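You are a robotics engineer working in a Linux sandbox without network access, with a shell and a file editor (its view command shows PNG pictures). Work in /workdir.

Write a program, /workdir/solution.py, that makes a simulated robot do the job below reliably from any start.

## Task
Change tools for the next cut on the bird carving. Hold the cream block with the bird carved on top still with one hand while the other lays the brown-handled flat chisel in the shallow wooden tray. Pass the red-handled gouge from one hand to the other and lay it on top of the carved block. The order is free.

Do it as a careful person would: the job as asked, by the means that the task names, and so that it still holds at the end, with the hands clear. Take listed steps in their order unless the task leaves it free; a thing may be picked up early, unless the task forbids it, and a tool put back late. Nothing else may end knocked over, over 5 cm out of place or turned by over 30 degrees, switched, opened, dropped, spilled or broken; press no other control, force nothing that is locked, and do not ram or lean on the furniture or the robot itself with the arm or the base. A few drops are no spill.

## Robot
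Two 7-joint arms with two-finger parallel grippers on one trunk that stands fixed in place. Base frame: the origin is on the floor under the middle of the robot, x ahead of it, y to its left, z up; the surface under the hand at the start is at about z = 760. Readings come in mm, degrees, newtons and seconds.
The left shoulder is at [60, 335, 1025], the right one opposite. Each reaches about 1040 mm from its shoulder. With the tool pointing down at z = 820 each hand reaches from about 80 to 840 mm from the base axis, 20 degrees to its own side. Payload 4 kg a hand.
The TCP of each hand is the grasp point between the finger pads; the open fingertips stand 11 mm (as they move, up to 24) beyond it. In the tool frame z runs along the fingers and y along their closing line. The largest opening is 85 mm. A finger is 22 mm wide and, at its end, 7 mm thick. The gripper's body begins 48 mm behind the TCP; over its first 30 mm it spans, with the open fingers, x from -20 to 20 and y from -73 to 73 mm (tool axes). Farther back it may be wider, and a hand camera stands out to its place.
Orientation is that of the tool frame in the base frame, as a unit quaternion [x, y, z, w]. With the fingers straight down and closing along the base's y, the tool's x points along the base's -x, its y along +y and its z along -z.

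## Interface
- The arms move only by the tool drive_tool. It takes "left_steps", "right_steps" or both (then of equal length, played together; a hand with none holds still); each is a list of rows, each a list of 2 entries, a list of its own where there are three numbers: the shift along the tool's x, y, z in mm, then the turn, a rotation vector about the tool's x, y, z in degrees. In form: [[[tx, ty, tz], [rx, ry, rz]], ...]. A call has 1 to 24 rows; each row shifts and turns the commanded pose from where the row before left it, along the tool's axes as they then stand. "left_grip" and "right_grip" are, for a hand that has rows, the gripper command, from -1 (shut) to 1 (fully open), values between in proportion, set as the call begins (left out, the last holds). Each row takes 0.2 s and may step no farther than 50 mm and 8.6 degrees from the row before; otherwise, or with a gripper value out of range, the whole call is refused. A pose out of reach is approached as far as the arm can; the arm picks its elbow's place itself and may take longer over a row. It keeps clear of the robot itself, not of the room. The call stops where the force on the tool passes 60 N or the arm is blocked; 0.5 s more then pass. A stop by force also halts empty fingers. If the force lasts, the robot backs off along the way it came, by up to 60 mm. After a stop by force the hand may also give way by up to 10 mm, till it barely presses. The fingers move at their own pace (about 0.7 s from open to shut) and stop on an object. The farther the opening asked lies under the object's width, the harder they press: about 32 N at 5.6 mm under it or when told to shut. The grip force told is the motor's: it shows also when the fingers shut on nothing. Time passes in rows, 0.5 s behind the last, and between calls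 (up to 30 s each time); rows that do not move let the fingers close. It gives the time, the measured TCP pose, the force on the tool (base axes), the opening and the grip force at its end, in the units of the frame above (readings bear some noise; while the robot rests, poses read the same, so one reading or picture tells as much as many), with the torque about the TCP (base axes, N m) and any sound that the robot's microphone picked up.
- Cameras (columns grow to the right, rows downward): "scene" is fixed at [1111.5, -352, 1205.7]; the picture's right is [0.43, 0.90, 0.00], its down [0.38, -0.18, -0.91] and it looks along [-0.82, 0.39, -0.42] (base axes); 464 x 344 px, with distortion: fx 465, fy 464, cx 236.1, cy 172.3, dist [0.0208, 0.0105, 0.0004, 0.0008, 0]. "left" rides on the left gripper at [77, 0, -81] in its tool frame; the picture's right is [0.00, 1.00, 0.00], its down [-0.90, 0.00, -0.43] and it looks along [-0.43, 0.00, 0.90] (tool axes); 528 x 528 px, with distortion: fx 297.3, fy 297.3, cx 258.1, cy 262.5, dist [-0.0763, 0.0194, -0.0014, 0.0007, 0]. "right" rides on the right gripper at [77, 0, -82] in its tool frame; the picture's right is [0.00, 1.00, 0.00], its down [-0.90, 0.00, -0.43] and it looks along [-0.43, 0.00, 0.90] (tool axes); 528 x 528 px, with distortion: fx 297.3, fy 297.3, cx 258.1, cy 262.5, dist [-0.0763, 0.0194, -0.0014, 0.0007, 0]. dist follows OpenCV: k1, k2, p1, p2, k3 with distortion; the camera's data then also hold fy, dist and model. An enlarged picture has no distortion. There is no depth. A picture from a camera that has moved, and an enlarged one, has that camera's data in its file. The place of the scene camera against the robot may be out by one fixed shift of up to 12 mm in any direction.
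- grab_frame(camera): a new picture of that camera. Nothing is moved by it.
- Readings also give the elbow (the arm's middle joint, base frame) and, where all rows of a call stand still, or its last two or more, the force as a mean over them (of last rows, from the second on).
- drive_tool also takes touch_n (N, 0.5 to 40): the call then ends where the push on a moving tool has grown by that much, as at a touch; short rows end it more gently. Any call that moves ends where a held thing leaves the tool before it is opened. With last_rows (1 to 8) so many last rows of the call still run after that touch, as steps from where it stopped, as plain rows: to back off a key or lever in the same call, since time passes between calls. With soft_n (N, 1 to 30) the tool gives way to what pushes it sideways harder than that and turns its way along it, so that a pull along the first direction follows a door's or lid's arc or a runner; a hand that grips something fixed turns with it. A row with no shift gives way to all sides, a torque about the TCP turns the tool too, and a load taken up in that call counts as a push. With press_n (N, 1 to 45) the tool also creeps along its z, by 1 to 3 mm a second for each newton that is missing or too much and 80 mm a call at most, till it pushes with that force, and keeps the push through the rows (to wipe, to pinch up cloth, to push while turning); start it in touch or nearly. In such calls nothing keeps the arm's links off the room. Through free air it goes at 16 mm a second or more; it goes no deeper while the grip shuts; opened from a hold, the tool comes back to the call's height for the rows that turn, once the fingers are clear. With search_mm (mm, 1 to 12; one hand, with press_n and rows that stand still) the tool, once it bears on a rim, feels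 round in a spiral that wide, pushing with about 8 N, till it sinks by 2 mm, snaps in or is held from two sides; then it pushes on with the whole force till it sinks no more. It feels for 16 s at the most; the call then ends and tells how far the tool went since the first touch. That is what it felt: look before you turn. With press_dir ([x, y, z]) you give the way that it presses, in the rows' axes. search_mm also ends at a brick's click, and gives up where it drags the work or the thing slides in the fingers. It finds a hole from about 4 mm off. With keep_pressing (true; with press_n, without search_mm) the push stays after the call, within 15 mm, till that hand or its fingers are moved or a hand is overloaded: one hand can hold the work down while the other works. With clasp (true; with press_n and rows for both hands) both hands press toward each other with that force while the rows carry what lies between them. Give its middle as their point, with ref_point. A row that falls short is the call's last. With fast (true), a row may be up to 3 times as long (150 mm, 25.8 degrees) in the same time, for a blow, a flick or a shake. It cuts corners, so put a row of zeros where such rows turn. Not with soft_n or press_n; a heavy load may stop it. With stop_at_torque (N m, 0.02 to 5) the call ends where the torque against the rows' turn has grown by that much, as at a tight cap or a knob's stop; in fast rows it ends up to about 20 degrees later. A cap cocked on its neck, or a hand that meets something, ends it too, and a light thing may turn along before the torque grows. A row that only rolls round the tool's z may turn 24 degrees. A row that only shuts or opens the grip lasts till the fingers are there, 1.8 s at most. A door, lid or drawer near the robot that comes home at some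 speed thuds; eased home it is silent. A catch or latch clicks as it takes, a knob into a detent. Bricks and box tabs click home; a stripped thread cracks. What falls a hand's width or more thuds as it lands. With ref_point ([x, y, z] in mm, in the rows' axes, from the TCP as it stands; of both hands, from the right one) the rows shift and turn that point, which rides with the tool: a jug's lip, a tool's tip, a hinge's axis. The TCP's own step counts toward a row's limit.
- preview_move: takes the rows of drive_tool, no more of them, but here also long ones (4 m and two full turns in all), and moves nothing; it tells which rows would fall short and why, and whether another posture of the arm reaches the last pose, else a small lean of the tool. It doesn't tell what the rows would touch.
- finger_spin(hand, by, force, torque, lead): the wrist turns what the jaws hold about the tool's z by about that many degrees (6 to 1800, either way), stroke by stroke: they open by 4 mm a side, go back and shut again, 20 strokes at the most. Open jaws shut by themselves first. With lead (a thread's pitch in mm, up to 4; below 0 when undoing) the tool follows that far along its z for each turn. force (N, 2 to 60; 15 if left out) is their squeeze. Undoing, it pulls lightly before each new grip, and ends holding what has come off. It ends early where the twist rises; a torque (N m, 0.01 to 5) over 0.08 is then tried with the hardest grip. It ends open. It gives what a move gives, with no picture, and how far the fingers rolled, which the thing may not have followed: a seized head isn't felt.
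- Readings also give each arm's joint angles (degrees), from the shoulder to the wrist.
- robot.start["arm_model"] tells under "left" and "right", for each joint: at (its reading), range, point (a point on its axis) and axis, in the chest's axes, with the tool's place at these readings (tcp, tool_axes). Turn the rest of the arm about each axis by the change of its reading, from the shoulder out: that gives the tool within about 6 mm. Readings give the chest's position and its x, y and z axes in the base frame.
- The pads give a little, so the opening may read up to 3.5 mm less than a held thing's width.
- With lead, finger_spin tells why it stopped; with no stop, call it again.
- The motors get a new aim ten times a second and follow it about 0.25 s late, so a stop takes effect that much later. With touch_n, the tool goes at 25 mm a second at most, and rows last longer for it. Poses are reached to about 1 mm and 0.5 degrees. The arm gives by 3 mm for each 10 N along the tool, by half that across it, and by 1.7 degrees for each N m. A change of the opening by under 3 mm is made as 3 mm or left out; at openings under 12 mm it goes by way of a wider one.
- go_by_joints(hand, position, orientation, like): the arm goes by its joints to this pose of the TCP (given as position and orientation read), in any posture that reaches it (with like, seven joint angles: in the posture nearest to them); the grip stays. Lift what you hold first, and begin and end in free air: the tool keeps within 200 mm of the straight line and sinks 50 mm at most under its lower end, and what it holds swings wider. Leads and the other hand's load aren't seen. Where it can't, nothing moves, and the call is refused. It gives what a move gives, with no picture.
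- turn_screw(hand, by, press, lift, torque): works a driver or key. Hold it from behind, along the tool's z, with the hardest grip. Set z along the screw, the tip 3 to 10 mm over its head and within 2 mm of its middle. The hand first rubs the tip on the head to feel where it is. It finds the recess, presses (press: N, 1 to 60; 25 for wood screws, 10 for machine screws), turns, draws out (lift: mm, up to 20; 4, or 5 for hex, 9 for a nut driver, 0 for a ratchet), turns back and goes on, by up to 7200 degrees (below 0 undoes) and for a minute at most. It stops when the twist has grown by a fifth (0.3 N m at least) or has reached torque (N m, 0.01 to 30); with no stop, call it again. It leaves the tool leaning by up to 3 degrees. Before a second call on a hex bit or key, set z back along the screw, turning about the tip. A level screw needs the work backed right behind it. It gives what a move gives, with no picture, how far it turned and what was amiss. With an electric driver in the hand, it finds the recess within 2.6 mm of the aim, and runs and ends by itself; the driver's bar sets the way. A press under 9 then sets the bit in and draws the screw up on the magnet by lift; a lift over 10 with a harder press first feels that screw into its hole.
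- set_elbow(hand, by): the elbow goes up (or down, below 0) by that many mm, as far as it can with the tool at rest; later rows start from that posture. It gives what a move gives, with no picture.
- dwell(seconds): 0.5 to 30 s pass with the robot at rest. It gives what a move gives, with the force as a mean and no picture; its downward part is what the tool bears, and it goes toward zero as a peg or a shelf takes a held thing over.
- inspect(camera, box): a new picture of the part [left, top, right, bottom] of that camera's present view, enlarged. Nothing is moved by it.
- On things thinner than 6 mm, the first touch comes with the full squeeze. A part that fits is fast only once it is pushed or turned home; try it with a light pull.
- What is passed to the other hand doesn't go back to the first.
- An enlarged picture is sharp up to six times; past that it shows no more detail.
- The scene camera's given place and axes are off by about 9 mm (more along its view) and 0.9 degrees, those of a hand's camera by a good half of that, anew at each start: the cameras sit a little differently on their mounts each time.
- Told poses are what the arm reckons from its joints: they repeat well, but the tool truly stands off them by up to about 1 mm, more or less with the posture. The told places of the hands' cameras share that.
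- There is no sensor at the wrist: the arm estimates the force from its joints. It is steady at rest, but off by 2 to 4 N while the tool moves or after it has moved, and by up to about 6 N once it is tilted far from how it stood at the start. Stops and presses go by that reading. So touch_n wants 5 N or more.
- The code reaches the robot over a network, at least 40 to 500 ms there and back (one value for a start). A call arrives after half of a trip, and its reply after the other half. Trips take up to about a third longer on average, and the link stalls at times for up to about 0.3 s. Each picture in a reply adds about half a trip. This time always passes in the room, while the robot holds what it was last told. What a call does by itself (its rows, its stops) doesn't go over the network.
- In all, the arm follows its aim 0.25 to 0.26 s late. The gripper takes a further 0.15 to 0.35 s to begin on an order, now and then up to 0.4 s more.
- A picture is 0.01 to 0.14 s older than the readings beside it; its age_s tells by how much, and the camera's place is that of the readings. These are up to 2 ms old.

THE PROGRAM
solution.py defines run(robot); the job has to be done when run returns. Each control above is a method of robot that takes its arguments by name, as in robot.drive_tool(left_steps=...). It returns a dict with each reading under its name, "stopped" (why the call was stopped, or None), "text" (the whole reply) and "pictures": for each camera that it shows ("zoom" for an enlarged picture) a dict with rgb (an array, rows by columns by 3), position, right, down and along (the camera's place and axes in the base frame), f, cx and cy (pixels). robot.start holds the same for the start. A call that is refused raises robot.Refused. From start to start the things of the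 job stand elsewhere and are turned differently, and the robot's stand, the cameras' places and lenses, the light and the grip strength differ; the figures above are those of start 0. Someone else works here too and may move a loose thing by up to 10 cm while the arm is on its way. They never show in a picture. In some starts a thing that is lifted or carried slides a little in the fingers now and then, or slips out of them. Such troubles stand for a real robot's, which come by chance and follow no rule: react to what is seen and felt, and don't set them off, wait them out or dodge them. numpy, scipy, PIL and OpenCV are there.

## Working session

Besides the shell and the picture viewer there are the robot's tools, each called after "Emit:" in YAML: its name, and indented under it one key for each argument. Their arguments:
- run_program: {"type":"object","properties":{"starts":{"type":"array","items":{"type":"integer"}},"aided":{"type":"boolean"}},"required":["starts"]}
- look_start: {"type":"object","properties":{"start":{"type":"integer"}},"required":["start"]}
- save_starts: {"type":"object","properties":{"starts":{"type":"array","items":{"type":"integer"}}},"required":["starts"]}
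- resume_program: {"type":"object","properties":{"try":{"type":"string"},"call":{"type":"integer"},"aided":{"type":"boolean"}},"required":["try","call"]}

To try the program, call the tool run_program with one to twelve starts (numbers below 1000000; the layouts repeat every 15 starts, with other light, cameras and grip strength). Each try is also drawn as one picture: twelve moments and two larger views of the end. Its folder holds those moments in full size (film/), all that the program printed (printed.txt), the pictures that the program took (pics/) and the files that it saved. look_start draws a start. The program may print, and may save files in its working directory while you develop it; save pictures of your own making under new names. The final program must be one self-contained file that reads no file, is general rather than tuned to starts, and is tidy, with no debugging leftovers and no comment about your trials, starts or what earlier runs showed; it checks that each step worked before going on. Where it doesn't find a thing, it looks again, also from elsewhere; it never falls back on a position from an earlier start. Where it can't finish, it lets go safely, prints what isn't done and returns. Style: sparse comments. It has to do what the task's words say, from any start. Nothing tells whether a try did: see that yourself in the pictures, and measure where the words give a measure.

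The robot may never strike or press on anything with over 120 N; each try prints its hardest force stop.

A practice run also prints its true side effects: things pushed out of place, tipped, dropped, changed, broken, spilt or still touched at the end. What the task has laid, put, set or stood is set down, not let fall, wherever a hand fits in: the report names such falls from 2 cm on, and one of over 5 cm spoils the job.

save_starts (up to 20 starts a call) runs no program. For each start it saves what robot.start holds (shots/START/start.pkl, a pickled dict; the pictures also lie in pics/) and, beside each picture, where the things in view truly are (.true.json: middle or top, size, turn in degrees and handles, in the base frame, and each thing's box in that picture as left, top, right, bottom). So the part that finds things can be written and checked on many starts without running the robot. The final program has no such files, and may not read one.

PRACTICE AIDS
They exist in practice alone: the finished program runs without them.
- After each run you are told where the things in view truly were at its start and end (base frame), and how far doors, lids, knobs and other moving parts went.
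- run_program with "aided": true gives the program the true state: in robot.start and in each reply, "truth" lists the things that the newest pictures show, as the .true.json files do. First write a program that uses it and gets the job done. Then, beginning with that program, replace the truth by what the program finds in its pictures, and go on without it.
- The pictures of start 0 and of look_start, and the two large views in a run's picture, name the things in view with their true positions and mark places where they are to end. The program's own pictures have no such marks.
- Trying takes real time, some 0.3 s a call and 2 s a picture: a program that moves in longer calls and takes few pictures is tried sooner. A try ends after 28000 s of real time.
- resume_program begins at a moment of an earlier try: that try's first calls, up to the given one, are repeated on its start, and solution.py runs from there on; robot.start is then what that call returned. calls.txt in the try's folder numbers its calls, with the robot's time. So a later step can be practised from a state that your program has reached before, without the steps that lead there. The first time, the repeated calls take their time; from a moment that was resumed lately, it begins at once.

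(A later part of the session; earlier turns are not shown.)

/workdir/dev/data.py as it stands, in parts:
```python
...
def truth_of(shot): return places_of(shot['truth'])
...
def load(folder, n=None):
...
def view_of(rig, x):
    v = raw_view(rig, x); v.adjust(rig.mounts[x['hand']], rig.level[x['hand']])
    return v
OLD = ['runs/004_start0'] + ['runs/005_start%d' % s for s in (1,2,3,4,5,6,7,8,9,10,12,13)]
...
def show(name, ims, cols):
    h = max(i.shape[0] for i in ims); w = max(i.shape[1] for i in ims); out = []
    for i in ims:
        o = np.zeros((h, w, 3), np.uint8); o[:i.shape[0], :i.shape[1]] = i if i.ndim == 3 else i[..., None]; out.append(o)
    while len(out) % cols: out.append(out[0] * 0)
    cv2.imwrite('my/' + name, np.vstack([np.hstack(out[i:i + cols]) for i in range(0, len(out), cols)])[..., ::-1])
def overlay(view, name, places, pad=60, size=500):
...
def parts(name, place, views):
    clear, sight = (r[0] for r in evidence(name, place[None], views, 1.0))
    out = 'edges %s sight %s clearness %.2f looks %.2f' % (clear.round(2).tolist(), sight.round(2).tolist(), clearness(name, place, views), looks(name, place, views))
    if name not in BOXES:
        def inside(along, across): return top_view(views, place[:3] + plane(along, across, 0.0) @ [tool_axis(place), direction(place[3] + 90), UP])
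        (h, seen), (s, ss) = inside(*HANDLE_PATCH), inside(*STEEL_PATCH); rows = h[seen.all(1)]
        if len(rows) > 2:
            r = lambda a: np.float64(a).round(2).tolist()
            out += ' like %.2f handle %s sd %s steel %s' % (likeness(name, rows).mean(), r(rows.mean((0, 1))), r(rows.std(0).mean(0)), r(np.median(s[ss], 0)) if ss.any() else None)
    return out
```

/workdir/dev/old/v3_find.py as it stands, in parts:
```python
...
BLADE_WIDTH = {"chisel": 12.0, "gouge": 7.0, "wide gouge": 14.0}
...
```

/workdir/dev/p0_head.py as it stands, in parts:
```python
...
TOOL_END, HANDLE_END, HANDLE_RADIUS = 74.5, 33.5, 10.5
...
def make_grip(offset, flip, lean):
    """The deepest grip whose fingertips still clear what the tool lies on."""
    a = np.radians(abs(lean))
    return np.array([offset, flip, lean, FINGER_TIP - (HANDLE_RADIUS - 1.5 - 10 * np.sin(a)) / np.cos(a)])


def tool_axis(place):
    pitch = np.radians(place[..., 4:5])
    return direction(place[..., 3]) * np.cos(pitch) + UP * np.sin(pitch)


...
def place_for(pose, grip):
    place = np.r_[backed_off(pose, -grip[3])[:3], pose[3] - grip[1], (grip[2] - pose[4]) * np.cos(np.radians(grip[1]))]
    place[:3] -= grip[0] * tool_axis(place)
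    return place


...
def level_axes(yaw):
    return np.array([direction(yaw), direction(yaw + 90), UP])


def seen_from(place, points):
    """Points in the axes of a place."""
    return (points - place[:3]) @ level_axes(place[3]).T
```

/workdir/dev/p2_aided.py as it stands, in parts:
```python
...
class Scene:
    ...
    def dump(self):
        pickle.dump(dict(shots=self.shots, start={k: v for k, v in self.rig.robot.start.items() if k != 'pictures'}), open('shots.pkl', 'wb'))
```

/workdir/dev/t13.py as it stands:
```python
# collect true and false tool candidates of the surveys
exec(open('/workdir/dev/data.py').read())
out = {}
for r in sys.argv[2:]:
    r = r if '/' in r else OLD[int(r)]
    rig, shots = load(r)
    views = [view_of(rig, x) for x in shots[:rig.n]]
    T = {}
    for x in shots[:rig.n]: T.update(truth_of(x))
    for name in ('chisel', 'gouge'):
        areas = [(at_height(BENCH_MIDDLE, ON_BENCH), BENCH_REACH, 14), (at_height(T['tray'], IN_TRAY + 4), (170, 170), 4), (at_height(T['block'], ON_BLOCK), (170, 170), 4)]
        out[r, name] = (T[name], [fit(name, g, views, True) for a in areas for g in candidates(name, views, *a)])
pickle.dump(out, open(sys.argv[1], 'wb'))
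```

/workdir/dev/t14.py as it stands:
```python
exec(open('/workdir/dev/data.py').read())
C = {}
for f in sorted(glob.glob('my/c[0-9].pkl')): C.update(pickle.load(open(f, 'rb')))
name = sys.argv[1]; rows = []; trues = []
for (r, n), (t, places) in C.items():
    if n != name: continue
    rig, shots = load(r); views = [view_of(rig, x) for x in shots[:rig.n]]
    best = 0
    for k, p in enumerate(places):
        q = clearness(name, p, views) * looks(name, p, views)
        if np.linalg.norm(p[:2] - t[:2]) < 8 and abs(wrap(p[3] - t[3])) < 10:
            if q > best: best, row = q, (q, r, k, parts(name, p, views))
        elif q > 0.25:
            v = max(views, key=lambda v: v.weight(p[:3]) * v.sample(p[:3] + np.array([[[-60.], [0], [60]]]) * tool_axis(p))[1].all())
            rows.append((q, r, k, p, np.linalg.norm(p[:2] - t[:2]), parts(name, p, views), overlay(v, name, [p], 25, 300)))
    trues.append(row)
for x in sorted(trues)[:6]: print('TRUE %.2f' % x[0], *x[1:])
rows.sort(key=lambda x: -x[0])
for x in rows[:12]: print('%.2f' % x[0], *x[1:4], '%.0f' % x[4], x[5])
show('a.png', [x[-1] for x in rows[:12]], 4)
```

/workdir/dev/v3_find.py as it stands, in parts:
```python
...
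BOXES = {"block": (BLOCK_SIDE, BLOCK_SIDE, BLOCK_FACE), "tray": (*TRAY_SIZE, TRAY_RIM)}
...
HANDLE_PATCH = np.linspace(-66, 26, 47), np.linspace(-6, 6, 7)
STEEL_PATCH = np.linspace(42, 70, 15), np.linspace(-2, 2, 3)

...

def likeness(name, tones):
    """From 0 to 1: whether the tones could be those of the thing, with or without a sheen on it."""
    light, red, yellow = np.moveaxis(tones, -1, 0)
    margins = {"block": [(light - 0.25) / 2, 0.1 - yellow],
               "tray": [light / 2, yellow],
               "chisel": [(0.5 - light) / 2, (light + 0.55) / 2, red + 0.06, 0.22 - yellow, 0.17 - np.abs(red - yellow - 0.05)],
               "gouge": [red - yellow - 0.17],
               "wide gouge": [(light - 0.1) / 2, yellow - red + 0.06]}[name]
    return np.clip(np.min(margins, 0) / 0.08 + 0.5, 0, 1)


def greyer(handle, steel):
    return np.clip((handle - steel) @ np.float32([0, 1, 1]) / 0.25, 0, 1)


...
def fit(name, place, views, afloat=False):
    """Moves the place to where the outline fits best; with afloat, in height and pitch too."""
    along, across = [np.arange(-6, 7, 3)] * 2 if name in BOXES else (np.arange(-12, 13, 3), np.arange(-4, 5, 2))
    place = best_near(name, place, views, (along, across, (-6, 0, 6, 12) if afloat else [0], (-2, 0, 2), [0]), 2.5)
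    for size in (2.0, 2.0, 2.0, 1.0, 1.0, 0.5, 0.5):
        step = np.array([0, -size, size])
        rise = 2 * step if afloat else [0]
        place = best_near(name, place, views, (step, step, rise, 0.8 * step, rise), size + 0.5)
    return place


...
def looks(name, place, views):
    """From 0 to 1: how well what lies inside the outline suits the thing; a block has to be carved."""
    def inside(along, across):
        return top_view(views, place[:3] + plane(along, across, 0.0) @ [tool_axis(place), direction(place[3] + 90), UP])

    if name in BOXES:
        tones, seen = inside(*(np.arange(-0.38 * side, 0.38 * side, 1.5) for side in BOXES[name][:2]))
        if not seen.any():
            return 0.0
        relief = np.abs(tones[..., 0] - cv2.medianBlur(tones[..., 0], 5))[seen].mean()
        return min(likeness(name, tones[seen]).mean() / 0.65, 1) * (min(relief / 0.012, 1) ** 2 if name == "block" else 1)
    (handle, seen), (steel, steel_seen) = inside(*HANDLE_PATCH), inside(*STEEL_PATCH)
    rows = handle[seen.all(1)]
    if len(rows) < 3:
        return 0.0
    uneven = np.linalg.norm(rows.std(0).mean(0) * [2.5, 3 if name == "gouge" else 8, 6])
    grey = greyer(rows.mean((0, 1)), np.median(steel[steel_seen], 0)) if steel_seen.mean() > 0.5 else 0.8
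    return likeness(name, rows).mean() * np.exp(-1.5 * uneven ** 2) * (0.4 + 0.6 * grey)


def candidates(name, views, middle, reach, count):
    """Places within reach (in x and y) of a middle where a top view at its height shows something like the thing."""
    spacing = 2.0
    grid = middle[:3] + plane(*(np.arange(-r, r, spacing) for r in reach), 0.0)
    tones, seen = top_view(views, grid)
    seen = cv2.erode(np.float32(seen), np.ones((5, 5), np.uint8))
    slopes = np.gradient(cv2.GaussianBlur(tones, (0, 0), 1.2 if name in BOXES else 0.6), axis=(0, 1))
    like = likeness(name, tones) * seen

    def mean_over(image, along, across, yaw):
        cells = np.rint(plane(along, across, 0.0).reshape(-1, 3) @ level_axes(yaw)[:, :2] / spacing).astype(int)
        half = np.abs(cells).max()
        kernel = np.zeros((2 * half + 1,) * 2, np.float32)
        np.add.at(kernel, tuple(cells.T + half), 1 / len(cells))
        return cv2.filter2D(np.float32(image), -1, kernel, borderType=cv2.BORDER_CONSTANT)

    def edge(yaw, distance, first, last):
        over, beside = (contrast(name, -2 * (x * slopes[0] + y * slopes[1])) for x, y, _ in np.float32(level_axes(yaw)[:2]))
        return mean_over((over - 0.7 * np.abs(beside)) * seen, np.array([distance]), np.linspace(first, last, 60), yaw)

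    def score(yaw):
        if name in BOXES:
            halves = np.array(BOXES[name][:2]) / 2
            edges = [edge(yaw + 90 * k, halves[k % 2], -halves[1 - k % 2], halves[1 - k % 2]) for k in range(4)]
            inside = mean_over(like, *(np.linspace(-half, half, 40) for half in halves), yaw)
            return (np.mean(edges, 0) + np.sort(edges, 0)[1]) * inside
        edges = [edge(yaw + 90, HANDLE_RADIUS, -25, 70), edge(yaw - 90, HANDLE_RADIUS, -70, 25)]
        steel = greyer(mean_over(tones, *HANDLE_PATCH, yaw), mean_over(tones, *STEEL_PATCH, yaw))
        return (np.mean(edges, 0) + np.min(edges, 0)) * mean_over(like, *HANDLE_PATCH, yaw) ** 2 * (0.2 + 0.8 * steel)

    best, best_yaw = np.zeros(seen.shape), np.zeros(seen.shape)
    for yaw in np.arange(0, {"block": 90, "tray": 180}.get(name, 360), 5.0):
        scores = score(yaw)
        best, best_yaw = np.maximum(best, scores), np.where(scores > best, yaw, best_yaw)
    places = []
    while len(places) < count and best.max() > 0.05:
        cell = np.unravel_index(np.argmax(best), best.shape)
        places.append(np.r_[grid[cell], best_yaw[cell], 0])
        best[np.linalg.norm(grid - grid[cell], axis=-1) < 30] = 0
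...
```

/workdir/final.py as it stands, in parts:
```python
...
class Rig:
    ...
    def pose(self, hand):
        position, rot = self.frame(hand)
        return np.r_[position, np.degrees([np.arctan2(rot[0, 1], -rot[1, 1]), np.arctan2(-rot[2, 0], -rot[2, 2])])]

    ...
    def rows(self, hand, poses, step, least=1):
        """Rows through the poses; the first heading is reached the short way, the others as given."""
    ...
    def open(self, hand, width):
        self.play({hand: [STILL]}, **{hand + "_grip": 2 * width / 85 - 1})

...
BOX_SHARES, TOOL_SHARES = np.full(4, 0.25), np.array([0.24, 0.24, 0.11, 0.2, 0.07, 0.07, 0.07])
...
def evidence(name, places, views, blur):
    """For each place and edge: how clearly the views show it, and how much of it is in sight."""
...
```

```bash
cd /workdir && python - <<'EOF'
s = open('dev/v3_find.py').read()
old = s[s.index('def likeness(name, tones):'):s.index('def greyer(')]
new = '''def likeness(name, tones):
    """From 0 to 1: whether the tones could be those of a box, or the mean ones of a tool's handle."""
    light, red, yellow = np.moveaxis(tones, -1, 0)
    if name in BOXES:
        margins = [(light - 0.25) / 2, 0.1 - yellow] if name == "block" else [light / 2, yellow]
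        return np.clip(np.min(margins, 0) / 0.08 + 0.5, 0, 1)
    usual, spread = HANDLE_TONES[name]
    return 1 / (1 + sum(np.square(np.square((tone - u) / s)) for tone, u, s in zip((light, red - yellow, yellow), usual, spread)))


'''
s = s.replace(old, new)
s = s.replace('''STEEL_PATCH = ''', '''HANDLE_TONES = {"chisel": ((0.0, 0.055, 0.0), (0.5, 0.08, 0.21)),
                "gouge": ((0.0, 0.47, -0.04), (0.5, 0.22, 0.21)),
                "wide gouge": ((0.55, -0.13, 0.17), (0.35, 0.12, 0.21))}
STEEL_PATCH = ''')
s = s.replace('''    grey = greyer(rows.mean((0, 1)), np.median(steel[steel_seen], 0)) if steel_seen.mean() > 0.5 else 0.8
    return likeness(name, rows).mean() * np.exp(-1.5 * uneven ** 2) * (0.4 + 0.6 * grey)''',
'''    wood = rows.mean((0, 1))
    grey = greyer(wood, np.median(steel[steel_seen], 0)) if steel_seen.mean() > 0.5 else 0.8
    return likeness(name, wood) * np.exp(-1.5 * uneven ** 2) * (0.4 + 0.6 * grey)''')
s = s.replace('''    like = likeness(name, tones) * seen
''', '')
s = s.replace('inside = mean_over(like, ', 'inside = mean_over(likeness(name, tones) * seen, ')
old = s[s.index('        edges = [edge(yaw + 90, HANDLE_RADIUS'):s.index('    best, best_yaw = np.zeros')]
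new = '''        sides = [edge(yaw + 90, HANDLE_RADIUS, -25, 70), edge(yaw - 90, HANDLE_RADIUS, -70, 25)]
        blade = [edge(yaw + 90, BLADE_WIDTH[name] / 2, -72, -48), edge(yaw - 90, BLADE_WIDTH[name] / 2, 48, 72)]
        wood, steel = mean_over(tones, *HANDLE_PATCH, yaw), mean_over(tones, *STEEL_PATCH, yaw)
        return ((np.mean(sides, 0) + np.min(sides, 0)).clip(0) * (0.3 + np.min(blade, 0).clip(0))
                * likeness(name, wood) * (0.2 + 0.8 * greyer(wood, steel)))

'''
s = s.replace(old, new)
s = s.replace('(np.arange(-12, 13, 3), np.arange(-4, 5, 2))', '(np.arange(-21, 22, 3), np.arange(-4, 5, 2))')
open('dev/v3_find.py', 'w').write(s)
s = open('dev/data.py').read()
s = s.replace("likeness(name, rows).mean()", "likeness(name, rows.mean((0, 1)))")
open('dev/data.py', 'w').write(s)
EOF
time (OMP_NUM_THREADS=1 python dev/t13.py my/c0.pkl 0 1 2 3 4 5 6 runs/006_start15 & OMP_NUM_THREADS=1 python dev/t13.py my/c1.pkl 7 8 9 10 11 12 runs/006_start26; wait)
sed -i 's/for x in sorted(trues)\[:6\]/print("ranks", [x[2] for x in trues])\nfor x in sorted(trues)[:3]/; s/for x in rows\[:12\]: print/for x in rows[:6]: print/' dev/t14.py
python dev/t14.py gouge; python dev/t14.py chisel
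```

```text
ranks [2, 0, 0, 1, 0, 0, 0, 0, 2, 0, 0, 0, 0, 0, 3]
TRUE 0.85 runs/005_start5 0 edges [0.96, 0.95, 0.95, 1.0, 0.76, 0.83, 0.83] sight [1.0, 1.0, 1.0, 1.0, 1.0, 1.0, 1.0] clearness 0.89 looks 0.95 like 1.00 handle [0.09, 0.47, -0.02] sd [0.06, 0.02, 0.02] steel [-0.27, -0.26, -0.22]
TRUE 0.85 runs/005_start2 0 edges [0.93, 0.92, 0.9, 0.98, 0.81, 0.85, 0.83] sight [1.0, 1.0, 1.0, 1.0, 1.0, 1.0, 1.0] clearness 0.89 looks 0.96 like 1.00 handle [0.01, 0.45, -0.03] sd [0.06, 0.02, 0.01] steel [-0.26, -0.18, -0.18]
TRUE 0.88 runs/005_start6 0 edges [0.94, 0.98, 0.96, 1.0, 0.94, 0.89, 0.91] sight [1.0, 1.0, 1.0, 1.0, 1.0, 1.0, 1.0] clearness 0.94 looks 0.93 like 1.00 handle [0.06, 0.44, -0.05] sd [0.07, 0.02, 0.02] steel [-0.41, -0.28, -0.24]
0.57 runs/005_start6 1 [299.5 181.4 772.5 206.8  -4. ] 41 edges [0.96, 0.9, 0.95, 0.93, 0.21, 0.19, 0.93] sight [1.0, 1.0, 1.0, 1.0, 1.0, 1.0, 1.0] clearness 0.60 looks 0.95 like 1.00 handle [0.06, 0.44, -0.05] sd [0.05, 0.02, 0.02] steel [0.16, 0.05, 0.05]
0.55 runs/006_start15 1 [448.8 126.5 771.5  92.2  -1. ] 41 edges [0.97, 0.99, 0.93, 0.95, 0.38, 0.4, 0.14] sight [1.0, 1.0, 1.0, 1.0, 1.0, 1.0, 1.0] clearness 0.57 looks 0.97 like 1.00 handle [0.02, 0.45, -0.03] sd [0.05, 0.02, 0.01] steel [-0.18, -0.01, -0.04]
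0.55 runs/005_start4 1 [334.8 302.4 770.5  53.8   0. ] 42 edges [0.98, 0.97, 0.93, 0.99, 0.35, 0.3, 0.19] sight [1.0, 1.0, 1.0, 1.0, 1.0, 1.0, 1.0] clearness 0.56 looks 0.98 like 1.00 handle [-0.06, 0.41, -0.06] sd [0.03, 0.02, 0.01] steel [-0.35, -0.07, -0.1]
0.55 runs/005_start6 2 [344.4 205.5 770.5  30.    2. ] 10 edges [0.95, 0.95, 0.53, 0.73, 0.74, 0.74, 0.25] sight [1.0, 1.0, 1.0, 1.0, 1.0, 1.0, 1.0] clearness 0.65 looks 0.84 like 1.00 handle [0.04, 0.41, -0.06] sd [0.06, 0.09, 0.02] steel [-0.2, -0.26, -0.21]
0.54 runs/005_start9 1 [333.8 203.2 772.5 229.2   0. ] 42 edges [0.93, 0.91, 0.97, 0.91, 0.24, 0.22, 0.44] sight [1.0, 1.0, 1.0, 1.0, 1.0, 1.0, 1.0] clearness 0.56 looks 0.97 like 1.00 handle [-0.12, 0.43, -0.04] sd [0.04, 0.02, 0.01] steel [-0.08, 0.0, 0.02]
0.54 runs/004_start0 1 [447.4 128.5 771.5  92.    0. ] 43 edges [0.95, 0.98, 0.94, 0.98, 0.34, 0.39, 0.14] sight [1.0, 1.0, 1.0, 1.0, 1.0, 1.0, 1.0] clearness 0.56 looks 0.97 like 1.00 handle [-0.01, 0.45, -0.02] sd [0.05, 0.02, 0.01] steel [-0.21, -0.01, -0.04]
ranks [0, 1, 1, 1, 1, 1, 1, 0, 1, 8, 0, 1, 1, 1, 0]
TRUE 0.72 runs/006_start26 0 edges [0.82, 0.79, 0.69, 0.81, 0.9, 0.93, 0.92] sight [1.0, 1.0, 1.0, 1.0, 1.0, 1.0, 1.0] clearness 0.83 looks 0.86 like 0.97 handle [0.21, 0.04, -0.01] sd [0.04, 0.02, 0.03] steel [-0.2, -0.22, -0.21]
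TRUE 0.72 runs/005_start5 1 edges [0.72, 0.79, 0.59, 0.78, 0.84, 0.91, 0.9] sight [1.0, 1.0, 1.0, 1.0, 1.0, 1.0, 1.0] clearness 0.78 looks 0.92 like 0.98 handle [0.19, 0.07, 0.03] sd [0.02, 0.02, 0.02] steel [-0.13, -0.2, -0.18]
TRUE 0.73 runs/005_start10 1 edges [0.75, 0.78, 0.56, 0.77, 0.92, 0.93, 0.92] sight [1.0, 1.0, 1.0, 1.0, 1.0, 1.0, 1.0] clearness 0.79 looks 0.93 like 0.98 handle [0.19, 0.09, 0.05] sd [0.03, 0.02, 0.02] steel [-0.21, -0.23, -0.2]
0.42 runs/005_start4 21 [ 762.6 -154.7  833.5  276.6    0. ] 269 edges [0.88, 0.21, 0.0, 0.53, 0.86, 0.65, 0.33] sight [1.0, 1.0, 0.0, 1.0, 1.0, 1.0, 1.0] clearness 0.49 looks 0.86 like 0.96 handle [-0.02, 0.05, 0.03] sd [0.04, 0.02, 0.02] steel [-0.05, -0.38, 0.05]
0.41 runs/005_start4 13 [ 802.5 -155.6  776.5  279.    -3. ] 301 edges [0.68, 0.26, 0.21, 0.87, 0.98, 0.82, 0.29] sight [1.0, 1.0, 1.0, 1.0, 1.0, 1.0, 1.0] clearness 0.50 looks 0.83 like 0.97 handle [-0.03, 0.04, 0.02] sd [0.04, 0.03, 0.03] steel [0.04, -0.58, 0.07]
0.35 runs/006_start26 7 [846.8 146.2 774.5 301.8   5. ] 295 edges [0.25, 0.96, 0.41, 0.15, 0.47, 0.94, 0.64] sight [1.0, 1.0, 1.0, 1.0, 1.0, 1.0, 1.0] clearness 0.46 looks 0.76 like 1.00 handle [-0.11, 0.06, 0.02] sd [0.09, 0.03, 0.04] steel [-0.33, -0.08, -0.1]
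0.34 runs/005_start2 21 [ 846.9 -160.5  830.5  262.2    0. ] 261 edges [0.54, 0.28, 0.5, 0.93, 0.78, 0.98, 0.24] sight [1.0, 0.75, 1.0, 1.0, 1.0, 1.0, 1.0] clearness 0.53 looks 0.65 like 0.99 handle [0.09, 0.07, 0.04] sd [0.05, 0.02, 0.02] steel [-0.12, -0.06, 0.04]
0.32 runs/005_start13 2 [ 425.6 -331.9  772.5  108.4   -4. ] 354 edges [0.54, 0.88, 0.19, 0.27, 0.53, 0.99, 0.46] sight [1.0, 1.0, 1.0, 1.0, 1.0, 1.0, 1.0] clearness 0.48 looks 0.66 like 0.97 handle [-0.2, 0.07, 0.03] sd [0.14, 0.03, 0.05] steel [-0.63, -0.08, -0.19]
0.32 runs/005_start1 16 [249.5 -24.  796.5 269.2 -10. ] 324 edges [0.81, 0.34, 0.22, 0.14, 0.35, 0.89, 0.79] sight [1.0, 1.0, 1.0, 1.0, 1.0, 1.0, 1.0] clearness 0.42 looks 0.76 like 0.94 handle [-0.01, 0.04, 0.03] sd [0.09, 0.02, 0.02] steel [-0.46, -0.05, -0.1]
real	4m1.290s
user	7m32.783s
sys	0m0.696s
```

```bash
cd /workdir && cat > dev/t16.py <<'EOF'
exec(open('/workdir/dev/data.py').read())
for r in OLD:
    rig, shots = load(r); line = []
    for i, x in enumerate(shots):
        if not x['tag'].startswith('hand'): continue
        _, name, tag = x['tag'].split(); T = truth_of(x); rig.now = x['now']
        if name not in T or 'grip' not in x: continue
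        e = seen_from(place_for(rig.pose(x['hand']), x['grip']), T[name][:3])
        line.append('%s.%s.%d(%d) %.0f,%.0f' % (name[0], tag[:4], i, x['grip'][0], e[0], e[2]))
    print(r[9:], ' | '.join(line))
EOF
python dev/t16.py; sed -n 1,42p dev/old/p2_aided.py
```

```text
start0 c.clos.14(-12) -1,-0 | c.lift.15(-12) -1,-1 | c.over.16(-12) -0,-0 | c.clos.25(-12) -0,0 | c.lift.26(-12) -0,-0 | c.over.27(-12) 0,0 | c.clos.36(-12) 0,0 | c.lift.37(-12) -0,-1 | c.over.38(-12) -0,-1 | g.clos.45(9) 1,0 | g.lift.46(9) 1,-0 | g.meet.47(9) 1,-0 | g.both.50(-55) 0,-0 | g.take.51(-55) 0,0 | g.over.52(-55) -0,-4
start1 c.clos.14(-12) -1,0 | c.lift.15(-12) -0,0 | c.over.16(-12) -1,-0 | g.clos.21(9) -0,-0 | g.lift.22(9) -1,-1 | g.meet.23(9) 0,-1 | g.both.26(-55) -1,-1 | g.take.27(-55) -1,-1 | g.over.28(-55) -1,-0
start2 c.clos.20(-12) 0,-0 | c.lift.21(-12) -0,-1 | c.over.22(-12) 1,-1 | g.clos.27(-55) 0,-0 | g.lift.28(-55) -0,0 | g.meet.29(-55) 2,0 | g.both.32(9) 1,-1 | g.take.33(9) 1,-0 | g.over.34(9) 1,-1
start3 c.clos.14(-12) -0,-1 | c.lift.15(-12) 0,-1 | c.over.16(-12) -2,-1 | g.clos.21(9) -1,-0 | g.lift.22(9) -1,-1 | g.meet.23(9) 0,-1 | g.both.26(-55) 0,0 | g.take.27(-55) 0,0 | g.over.28(-55) 1,0
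start4 c.clos.14(-12) -0,-0 | c.lift.15(-12) 0,-1 | g.clos.32(-55) -0,-0 | g.lift.33(-55) 0,-1 | g.clos.38(-55) -0,-1 | g.lift.39(-55) -1,-2 | g.meet.40(-55) -1,-1 | g.both.43(9) 1,1 | g.take.44(9) 0,0 | g.over.45(9) 1,1
start5 c.clos.14(-12) -0,0 | c.lift.15(-12) -0,0 | c.over.16(-12) -0,-3 | g.clos.21(9) -0,-0 | g.lift.22(9) -1,-1 | g.meet.23(9) -1,-1 | g.both.26(-55) 0,-0 | g.take.27(-55) 1,-0 | g.over.28(-55) 1,0
start6 c.clos.14(-12) 0,0 | c.lift.15(-12) 0,-1 | c.over.16(-12) -1,0 | g.clos.21(9) -0,0 | g.lift.22(9) -1,0 | g.meet.23(9) -0,-0 | g.both.26(-55) -0,-0 | g.take.27(-55) -0,-0 | g.over.28(-55) -1,-1
start7 c.clos.14(-12) 1,-0 | c.lift.15(-12) 0,-1 | c.over.16(-12) 1,-1 | g.clos.21(-55) 1,1 | g.lift.22(-55) 2,-0 | g.meet.23(-55) 2,0 | g.both.26(9) -0,0 | g.take.27(9) -1,0 | g.over.28(9) -1,-0
start8 c.clos.20(-12) 1,-0 | c.lift.21(-12) -0,0 | c.over.22(-12) 1,0 | g.clos.27(-55) 0,-1 | g.lift.28(-55) 0,-2 | g.meet.29(-55) -0,-1 | g.both.32(9) -0,0 | g.take.33(9) -0,0 | g.over.34(9) -0,1
start9 c.clos.14(-12) 1,-0 | c.lift.15(-12) 1,-0 | c.over.16(-12) 0,-2 | g.clos.21(9) 0,-0 | g.lift.22(9) -0,-1 | g.clos.27(9) -0,-0 | g.lift.28(9) 0,-1 | g.clos.33(9) 0,0 | g.lift.34(9) 1,0 | g.meet.35(9) 0,-0 | g.both.38(-55) 0,-0 | g.take.39(-55) 0,0
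start10 c.clos.14(-12) -0,0 | c.lift.15(-12) 0,0 | c.over.16(-12) -0,-1 | g.clos.21(-55) 0,-0 | g.lift.22(-55) 1,-1 | g.meet.23(-55) 1,-1 | g.both.26(9) -0,0 | g.take.27(9) -0,0 | g.over.28(9) 0,-0
start12 c.clos.14(-12) 1,-0 | c.lift.15(-12) 1,-1 | c.over.16(-12) 0,0 | g.clos.21(-55) -1,-0 | g.lift.22(-55) -0,-1 | g.meet.23(-55) -1,-1 | g.both.26(9) -0,1 | g.take.27(9) -0,1 | g.over.28(9) -0,0
start13 c.clos.14(-12) -0,-0 | c.lift.15(-12) 0,-1 | c.over.16(-12) -0,-0 | g.clos.21(-55) -0,-1 | g.lift.22(-55) -1,-1 | g.meet.23(-55) 0,-1 | g.both.26(9) -0,1 | g.take.27(9) -1,1 | g.over.28(9) -0,1

import pickle, time
np.set_printoptions(precision=1, suppress=True, linewidth=200)
T0 = time.time()
def log(*a):
    print('[%4.0f %4.0f]' % (time.time() - T0, RIG[0].now['time']), *a)
RIG = []
NAMES = {'block': 'carved bird block', 'tray': 'tool tray', 'chisel': 'flat chisel', 'gouge': 'narrow gouge', 'wide gouge': 'wide gouge'}
class Scene:
    def __init__(self, rig):
        self.rig = rig; RIG.append(rig); self.place = {}; self.shots = []; self.raw = {}
        for h in HANDS: self.note('start', h, rig.robot.start)
    def note(self, tag, hand, r):
        p = dict(r['pictures'][hand]); p['rgb'] = cv2.imencode('.png', p['rgb'])[1]
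        self.shots.append(dict(tag=tag, hand=hand, pic=p, truth=r['truth'], now={k: v for k, v in self.rig.now.items() if k not in ('truth', 'pictures', 'text')}))
        T = {t['name']: t for t in r['truth'] if 'centre' in t and 'yaw' in t}
        for k, n in NAMES.items():
            if n in T:
                new = np.array(T[n]['centre'] + [T[n]['yaw']]); self.raw[k] = T[n]
                if k in self.place and np.linalg.norm(new - self.place[k]) > 2.5: log('   moved', k, self.place[k], new, T[n]['tilt'], tag)
                self.place[k] = new
    def shot(self, tag, hand):
        self.note(tag, hand, self.rig.robot.grab_frame(camera=hand))
    def survey(self):
        rig = self.rig
        for x, y, z, h in ((380, 210, 1080, 180), (590, 210, 1050, 180), (560, 240, 1050, 270), (560, 220, 1030, 355)):
            log('survey', rig.play({k: rig.rows(k, [x, SIDE[k] * y, z, SIDE[k] * h, 0], 45) for k in HANDS}))
            for k in HANDS: self.shot('survey', k)
    def again(self):
        for k in HANDS: self.shot('again', k)
    def check(self, name, hand):
        self.shot('check ' + name, hand)
        return self.place[name]
    def in_hand(self, name, hand, grip, tag):
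        self.shot('hand %s %s' % (name, tag), hand)
        self.shots[-1]['grip'] = grip
        p, R = self.rig.frame(hand); c = self.place[name]
        u = R.T @ direction(c[3]); d = R.T @ (c[:3] - p); k = -d[0] / u[0]
        log('in hand', name, tag, 'grip', grip, 'true offset %.1f depth %.1f side %.1f' % (k, d[2] + k * u[2], d[1] + k * u[1]), 'tilt', self.raw[name]['tilt'], 'w', self.rig.width(hand), self.rig.now[hand + '_finger_force'])
        return np.array([k, grip[1], grip[2], d[2] + k * u[2]])
    def dump(self):
        pickle.dump(dict(shots=self.shots, start={k: v for k, v in self.rig.robot.start.items() if k != 'pictures'}), open('shots.pkl', 'wb'))
```

```bash
cd /workdir && cat > dev/t17.py <<'EOF'
exec(open('/workdir/dev/data.py').read())
cases = []
for r in OLD:
    rig, shots = load(r)
    for i, x in enumerate(shots):
        if x['tag'] == 'hand gouge meeting':
            views = [view_of(rig, x), view_of(rig, shots[i + 1])]; rig.now = x['now']
            t = place_for(rig.pose(x['hand']), x['grip']); t[:3] = (t[:3] + truth_of(x)['gouge'][:3] - [0, 0, 0]) / 2
            cases.append((r[9:], views, t, x['grip'][0]))
for r, i in (('runs/006_start15', 45), ('runs/006_start26', 31)):
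    rig, shots = load(r); views = [view_of(rig, shots[i]), view_of(rig, shots[i + 1])]
    t = place_for(rig.pose(shots[i]['hand']), make_grip(9, 0, 18)); t[:3] = (t[:3] + truth_of(shots[i])['gouge'][:3]) / 2
    cases.append((r[9:], views, t, 9.0))
def slid(place, offset, steps):
    steps = np.atleast_2d(steps)
    out = np.tile(place, (len(steps), 1)); out[:, 4] += steps[:, 3]
    out[:, :3] = place[:3] + offset * tool_axis(place) + steps[:, :3] @ level_axes(place[3]) - offset * tool_axis(out)
    return out
steps = np.array(list(itertools.product(np.arange(-9, 10, 1.5), (-1.5, 0, 1.5), np.arange(-10, 5, 2), np.arange(-10, 11, 2))), float)
slides = [(0, 0, 0, 0), (0, 0, -4, 4), (0, 0, -4, -4), (0, 0, -7, 0), (5, 0, -2, 0), (-5, 0, -2, 0), (0, 0, 0, 8), (0, 0, 0, -8)]
E = {}
for k, (r, views, t, off) in enumerate(cases):
    for j, sl in enumerate(slides):
        prior = slid(t, off, -np.array(sl, float))[0]; places = slid(prior, off, steps)
        for blur in (1.0, 1.5):
            E[k, j, blur] = (places, *evidence('gouge', places, views, blur))
pickle.dump((E, [(c[0], c[2], c[3]) for c in cases], steps, slides), open('my/hand.pkl', 'wb'))
EOF
python dev/t17.py
cat > dev/t18.py <<'EOF'
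exec(open('/workdir/dev/data.py').read())
E, cases, steps, slides = pickle.load(open('my/hand.pkl', 'rb'))
for blur in (1.0, 1.5):
  for sn, shares in (('old', TOOL_SHARES), ('equal', np.full(7, 1 / 7)), ('ends', np.array([.12, .12, .2, .16, .1, .1, .2]))):
    for pen in (0.5, 1, 2, 4):
        errs = np.zeros((len(cases), len(slides), 2))
        for k, (r, t, off) in enumerate(cases):
            other = 9 if off < 0 else -55
            for j in range(len(slides)):
                places, clear, sight = E[k, j, blur]
                sc = np.where(sight > 0, clear, 0.6) @ shares - pen * np.abs(steps) @ [2e-3, 1e-3, 1e-3, 1e-3]
                p = places[np.argmax(sc)]
                errs[k, j] = seen_from(t, p[:3] + other * tool_axis(p))[[0, 2]] - [other, 0]
        print(blur, sn, pen, 'no slide max', np.abs(errs[:, 0]).max(0), 'slides rms', np.sqrt((errs[:, 1:] ** 2).mean((0, 1))), 'range up', errs[:, 1:, 1].min().round(1), errs[:, 1:, 1].max().round(1), 'mean up', errs[:, :, 1].mean(0))
EOF
python dev/t18.py
```

```text
1.0 old 0.5 no slide max [ 6.9 15.1] slides rms [3.9 5.1] range up -0.0 17.5 mean up [3.8 4.  2.5 4.8 4.3 3.2 4.2 1.6]
1.0 old 1 no slide max [ 6.9 15.1] slides rms [3.4 5.1] range up -0.0 17.5 mean up [3.6 3.9 2.4 4.5 4.5 3.  4.1 1.3]
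1.0 old 2 no slide max [4.3 4.5] slides rms [2.7 4.4] range up -0.0 15.1 mean up [1.6 2.9 1.7 3.8 3.3 2.7 3.7 1.2]
1.0 old 4 no slide max [2.8 4.5] slides rms [1.8 3.6] range up -1.0 15.1 mean up [1.  2.3 1.3 2.1 3.5 2.1 2.3 1. ]
1.0 equal 0.5 no slide max [8.3 9.1] slides rms [3.4 3.9] range up -2.3 14.1 mean up [2.9 2.9 2.3 3.4 3.4 1.7 2.9 1.1]
1.0 equal 1 no slide max [8.3 9.1] slides rms [3.1 3.6] range up -2.3 14.1 mean up [2.6 2.8 2.2 3.1 2.3 1.5 2.9 1. ]
1.0 equal 2 no slide max [4.3 4.5] slides rms [2.4 3.2] range up -2.3 13.3 mean up [1.2 3.  1.2 0.8 3.2 1.5 2.8 0.8]
1.0 equal 4 no slide max [1.5 2.2] slides rms [2.  3.1] range up -2.3 13.3 mean up [0.7 2.3 1.  0.8 3.  1.5 2.7 0.8]
1.0 ends 0.5 no slide max [8.3 9.1] slides rms [3.3 3.7] range up -2.3 15.1 mean up [2.8 2.9 2.4 2.7 2.2 2.2 2.8 1.1]
1.0 ends 1 no slide max [8.3 9.1] slides rms [3.1 3.6] range up -2.3 15.1 mean up [2.8 2.8 2.2 1.9 2.2 2.4 2.8 1.1]
1.0 ends 2 no slide max [4.3 4.4] slides rms [2.7 3.1] range up -2.3 13.3 mean up [1.2 3.  0.9 1.4 2.  1.2 2.8 1. ]
1.0 ends 4 no slide max [4.3 2.5] slides rms [1.7 3. ] range up -2.3 13.3 mean up [0.8 2.2 1.  0.8 1.2 1.4 3.1 0.8]
1.5 old 0.5 no slide max [ 8.3 12.9] slides rms [3.3 5.4] range up -0.1 17.5 mean up [3.7 4.6 2.3 3.8 3.9 3.9 4.6 1.1]
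1.5 old 1 no slide max [5.4 7.1] slides rms [3.  4.7] range up -0.8 17.5 mean up [2.  3.6 1.8 3.2 3.8 2.9 4.6 0.9]
1.5 old 2 no slide max [2.8 4.5] slides rms [2.4 3.7] range up -0.8 13.2 mean up [1.2 2.5 1.2 2.1 3.8 1.4 3.6 0.9]
1.5 old 4 no slide max [1.5 2.2] slides rms [1.7 2.7] range up -1.0 12.9 mean up [0.3 2.3 1.2 0.7 1.8 1.7 2.1 0.6]
1.5 equal 0.5 no slide max [8.3 9.1] slides rms [3.2 4.1] range up -1.0 12.9 mean up [2.8 2.8 2.2 3.3 3.7 2.6 2.8 0.6]
1.5 equal 1 no slide max [8.3 9.1] slides rms [3.  3.8] range up -2.3 12.9 mean up [2.7 2.7 1.9 2.5 2.9 2.3 2.7 0.6]
1.5 equal 2 no slide max [4.1 4.8] slides rms [2.3 2.9] range up -2.3 11.9 mean up [1.4 1.7 1.4 1.2 2.4 0.8 2.7 0.5]
1.5 equal 4 no slide max [3.  4.4] slides rms [1.9 2.2] range up -2.3 9.1 mean up [0.8 1.6 1.  0.2 2.3 0.8 1.8 0.6]
1.5 ends 0.5 no slide max [8.3 9.1] slides rms [3.1 4.7] range up -2.3 17.5 mean up [2.8 3.5 1.9 3.  2.3 3.6 3.5 0.8]
1.5 ends 1 no slide max [8.  9.1] slides rms [2.8 3.6] range up -2.3 12.9 mean up [2.3 2.5 1.9 2.4 2.1 1.8 2.7 0.6]
1.5 ends 2 no slide max [3.  6.7] slides rms [2.3 2.6] range up -2.3 9.1 mean up [1.5 2.3 1.2 0.4 1.8 0.8 2.3 0.5]
1.5 ends 4 no slide max [3.  4.4] slides rms [1.8 2.1] range up -2.3 9.1 mean up [0.6 1.3 1.  0.2 2.  0.8 1.8 0.5]
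```

```bash
cd /workdir && cat > dev/t19.py <<'EOF'
exec(open('/workdir/dev/t17.py').read().split('steps = np.array')[0])
E, _, steps, slides = pickle.load(open('my/hand.pkl', 'rb'))
shares = np.array([.12, .12, .2, .16, .1, .1, .2]); rows = []
for k, (r, views, t, off) in enumerate(cases):
    places, clear, sight = E[k, 0, 1.5]; other = 9 if off < 0 else -55
    sc = np.where(sight > 0, clear, 0.6) @ shares - 0.5 * np.abs(steps) @ [2e-3, 1e-3, 1e-3, 1e-3]
    b = np.argmax(sc); p = places[b]; z = np.flatnonzero((steps == 0).all(1))[0]
    e = seen_from(t, p[:3] + other * tool_axis(p))[[0, 2]] - [other, 0]
    print(r, off, steps[b], e, 'best', clear[b].round(2).tolist(), 'true', clear[z].round(2).tolist(), sight[z].round(1).tolist())
    rows.append((e[1], [overlay(v, 'gouge', [t, p], 15, 520) for v in views]))
rows.sort(key=lambda x: -x[0])
show('a.png', [im for x in rows[:4] for im in x[1]], 4)
EOF
python dev/t19.py | cut -c1-330
```

```text
start0 9.0 [0.  1.5 0.  0. ] [ 0.  -0.1] best [0.93, 0.99, 0.96, 0.81, 0.87, 0.94, 0.77] true [0.82, 0.88, 0.92, 0.81, 0.79, 0.85, 0.72] [0.8, 0.8, 1.0, 1.0, 1.0, 1.0, 1.0]
start1 9.0 [-3.  0.  0. -4.] [-2.8  4.4] best [0.97, 0.94, 0.95, 0.99, 0.96, 0.88, 0.75] true [0.97, 0.93, 0.96, 0.82, 0.94, 0.88, 0.78] [0.8, 0.8, 1.0, 1.0, 1.0, 1.0, 1.0]
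start2 -55.0 [ 1.5 -1.5  0.   0. ] [1.5 0. ] best [0.95, 0.91, 1.01, 0.95, 0.91, 0.91, 0.93] true [0.89, 0.91, 0.96, 0.99, 0.67, 0.5, 0.75] [0.8, 0.5, 1.0, 1.0, 1.0, 1.0, 1.0]
start3 9.0 [ -9.   0.  -2. -10.] [-8.   9.1] best [0.87, 0.86, 0.98, 1.02, 0.91, 1.01, 0.66] true [0.84, 0.96, 0.69, 0.99, 0.88, 0.82, 0.73] [0.8, 0.8, 1.0, 1.0, 1.0, 1.0, 1.0]
start4 -55.0 [-1.5  0.   0.   0. ] [-1.5 -0. ] best [0.96, 0.91, 1.02, 1.0, 0.93, 0.92, 0.93] true [0.96, 0.91, 1.0, 0.98, 0.93, 0.92, 0.77] [0.8, 0.5, 1.0, 1.0, 1.0, 1.0, 1.0]
start5 9.0 [-1.5  0.   0.  -4. ] [-1.3  4.4] best [0.9, 0.96, 0.7, 0.91, 0.81, 0.9, 0.73] true [0.83, 0.96, 0.73, 0.95, 0.81, 0.87, 0.46] [0.8, 0.8, 1.0, 1.0, 1.0, 1.0, 1.0]
start6 9.0 [-3.  -1.5  0.  -6. ] [-2.6  6.7] best [0.77, 0.91, 0.88, 0.93, 0.92, 1.0, 0.68] true [0.74, 0.98, 0.68, 0.92, 0.72, 0.91, 0.79] [0.8, 0.8, 1.0, 1.0, 1.0, 1.0, 1.0]
start7 -55.0 [1.5 0.  0.  2. ] [1.5 2.2] best [0.94, 0.92, 1.0, 0.97, 0.92, 0.96, 0.91] true [0.94, 0.91, 0.88, 0.77, 0.84, 0.93, 0.93] [0.8, 0.8, 1.0, 1.0, 1.0, 1.0, 1.0]
start8 -55.0 [ 1.5  0.  -2.   2. ] [1.5 0.2] best [0.97, 0.88, 1.01, 0.95, 0.98, 0.96, 0.93] true [0.97, 0.89, 0.97, 0.98, 0.98, 0.95, 0.93] [0.8, 0.8, 1.0, 1.0, 1.0, 1.0, 1.0]
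start9 9.0 [-4.5 -1.5 -2.  -6. ] [-4.1  4.8] best [0.94, 0.94, 0.94, 0.85, 0.97, 0.9, 0.69] true [0.92, 0.93, 0.9, 0.86, 0.87, 0.77, 0.71] [0.8, 0.8, 1.0, 1.0, 1.0, 1.0, 1.0]
start10 -55.0 [1.5 1.5 0.  0. ] [1.5 0. ] best [0.89, 0.94, 0.95, 0.95, 0.85, 0.91, 0.86] true [0.91, 0.75, 0.95, 1.0, 0.72, 0.72, 0.61] [0.8, 0.8, 1.0, 1.0, 1.0, 1.0, 1.0]
start12 -55.0 [ 4.5 -1.5 -2.   4. ] [4.3 2.5] best [0.95, 0.9, 1.0, 0.96, 0.78, 0.96, 0.88] true [0.78, 0.94, 0.98, 0.84, 0.69, 0.51, 0.89] [0.8, 0.8, 1.0, 1.0, 1.0, 1.0, 1.0]
start13 -55.0 [0. 0. 0. 0.] [-0. -0.] best [0.99, 0.96, 0.92, 0.87, 0.9, 0.94, 0.89] true [0.99, 0.96, 0.92, 0.87, 0.9, 0.94, 0.89] [0.8, 0.8, 1.0, 1.0, 1.0, 1.0, 1.0]
start15 9.0 [0. 0. 0. 0.] [0.  0.1] best [0.9, 0.93, 0.97, 0.94, 0.84, 0.92, 0.73] true [0.9, 0.93, 0.97, 0.94, 0.84, 0.92, 0.73] [0.8, 0.8, 1.0, 1.0, 1.0, 1.0, 1.0]
start26 9.0 [-9.  0. -2. -8.] [-8.3  7.1] best [0.91, 0.91, 0.91, 1.01, 0.99, 0.98, 0.41] true [0.91, 0.9, 0.87, 0.95, 0.86, 0.9, 0.51] [0.8, 0.8, 1.0, 1.0, 1.0, 1.0, 1.0]
```

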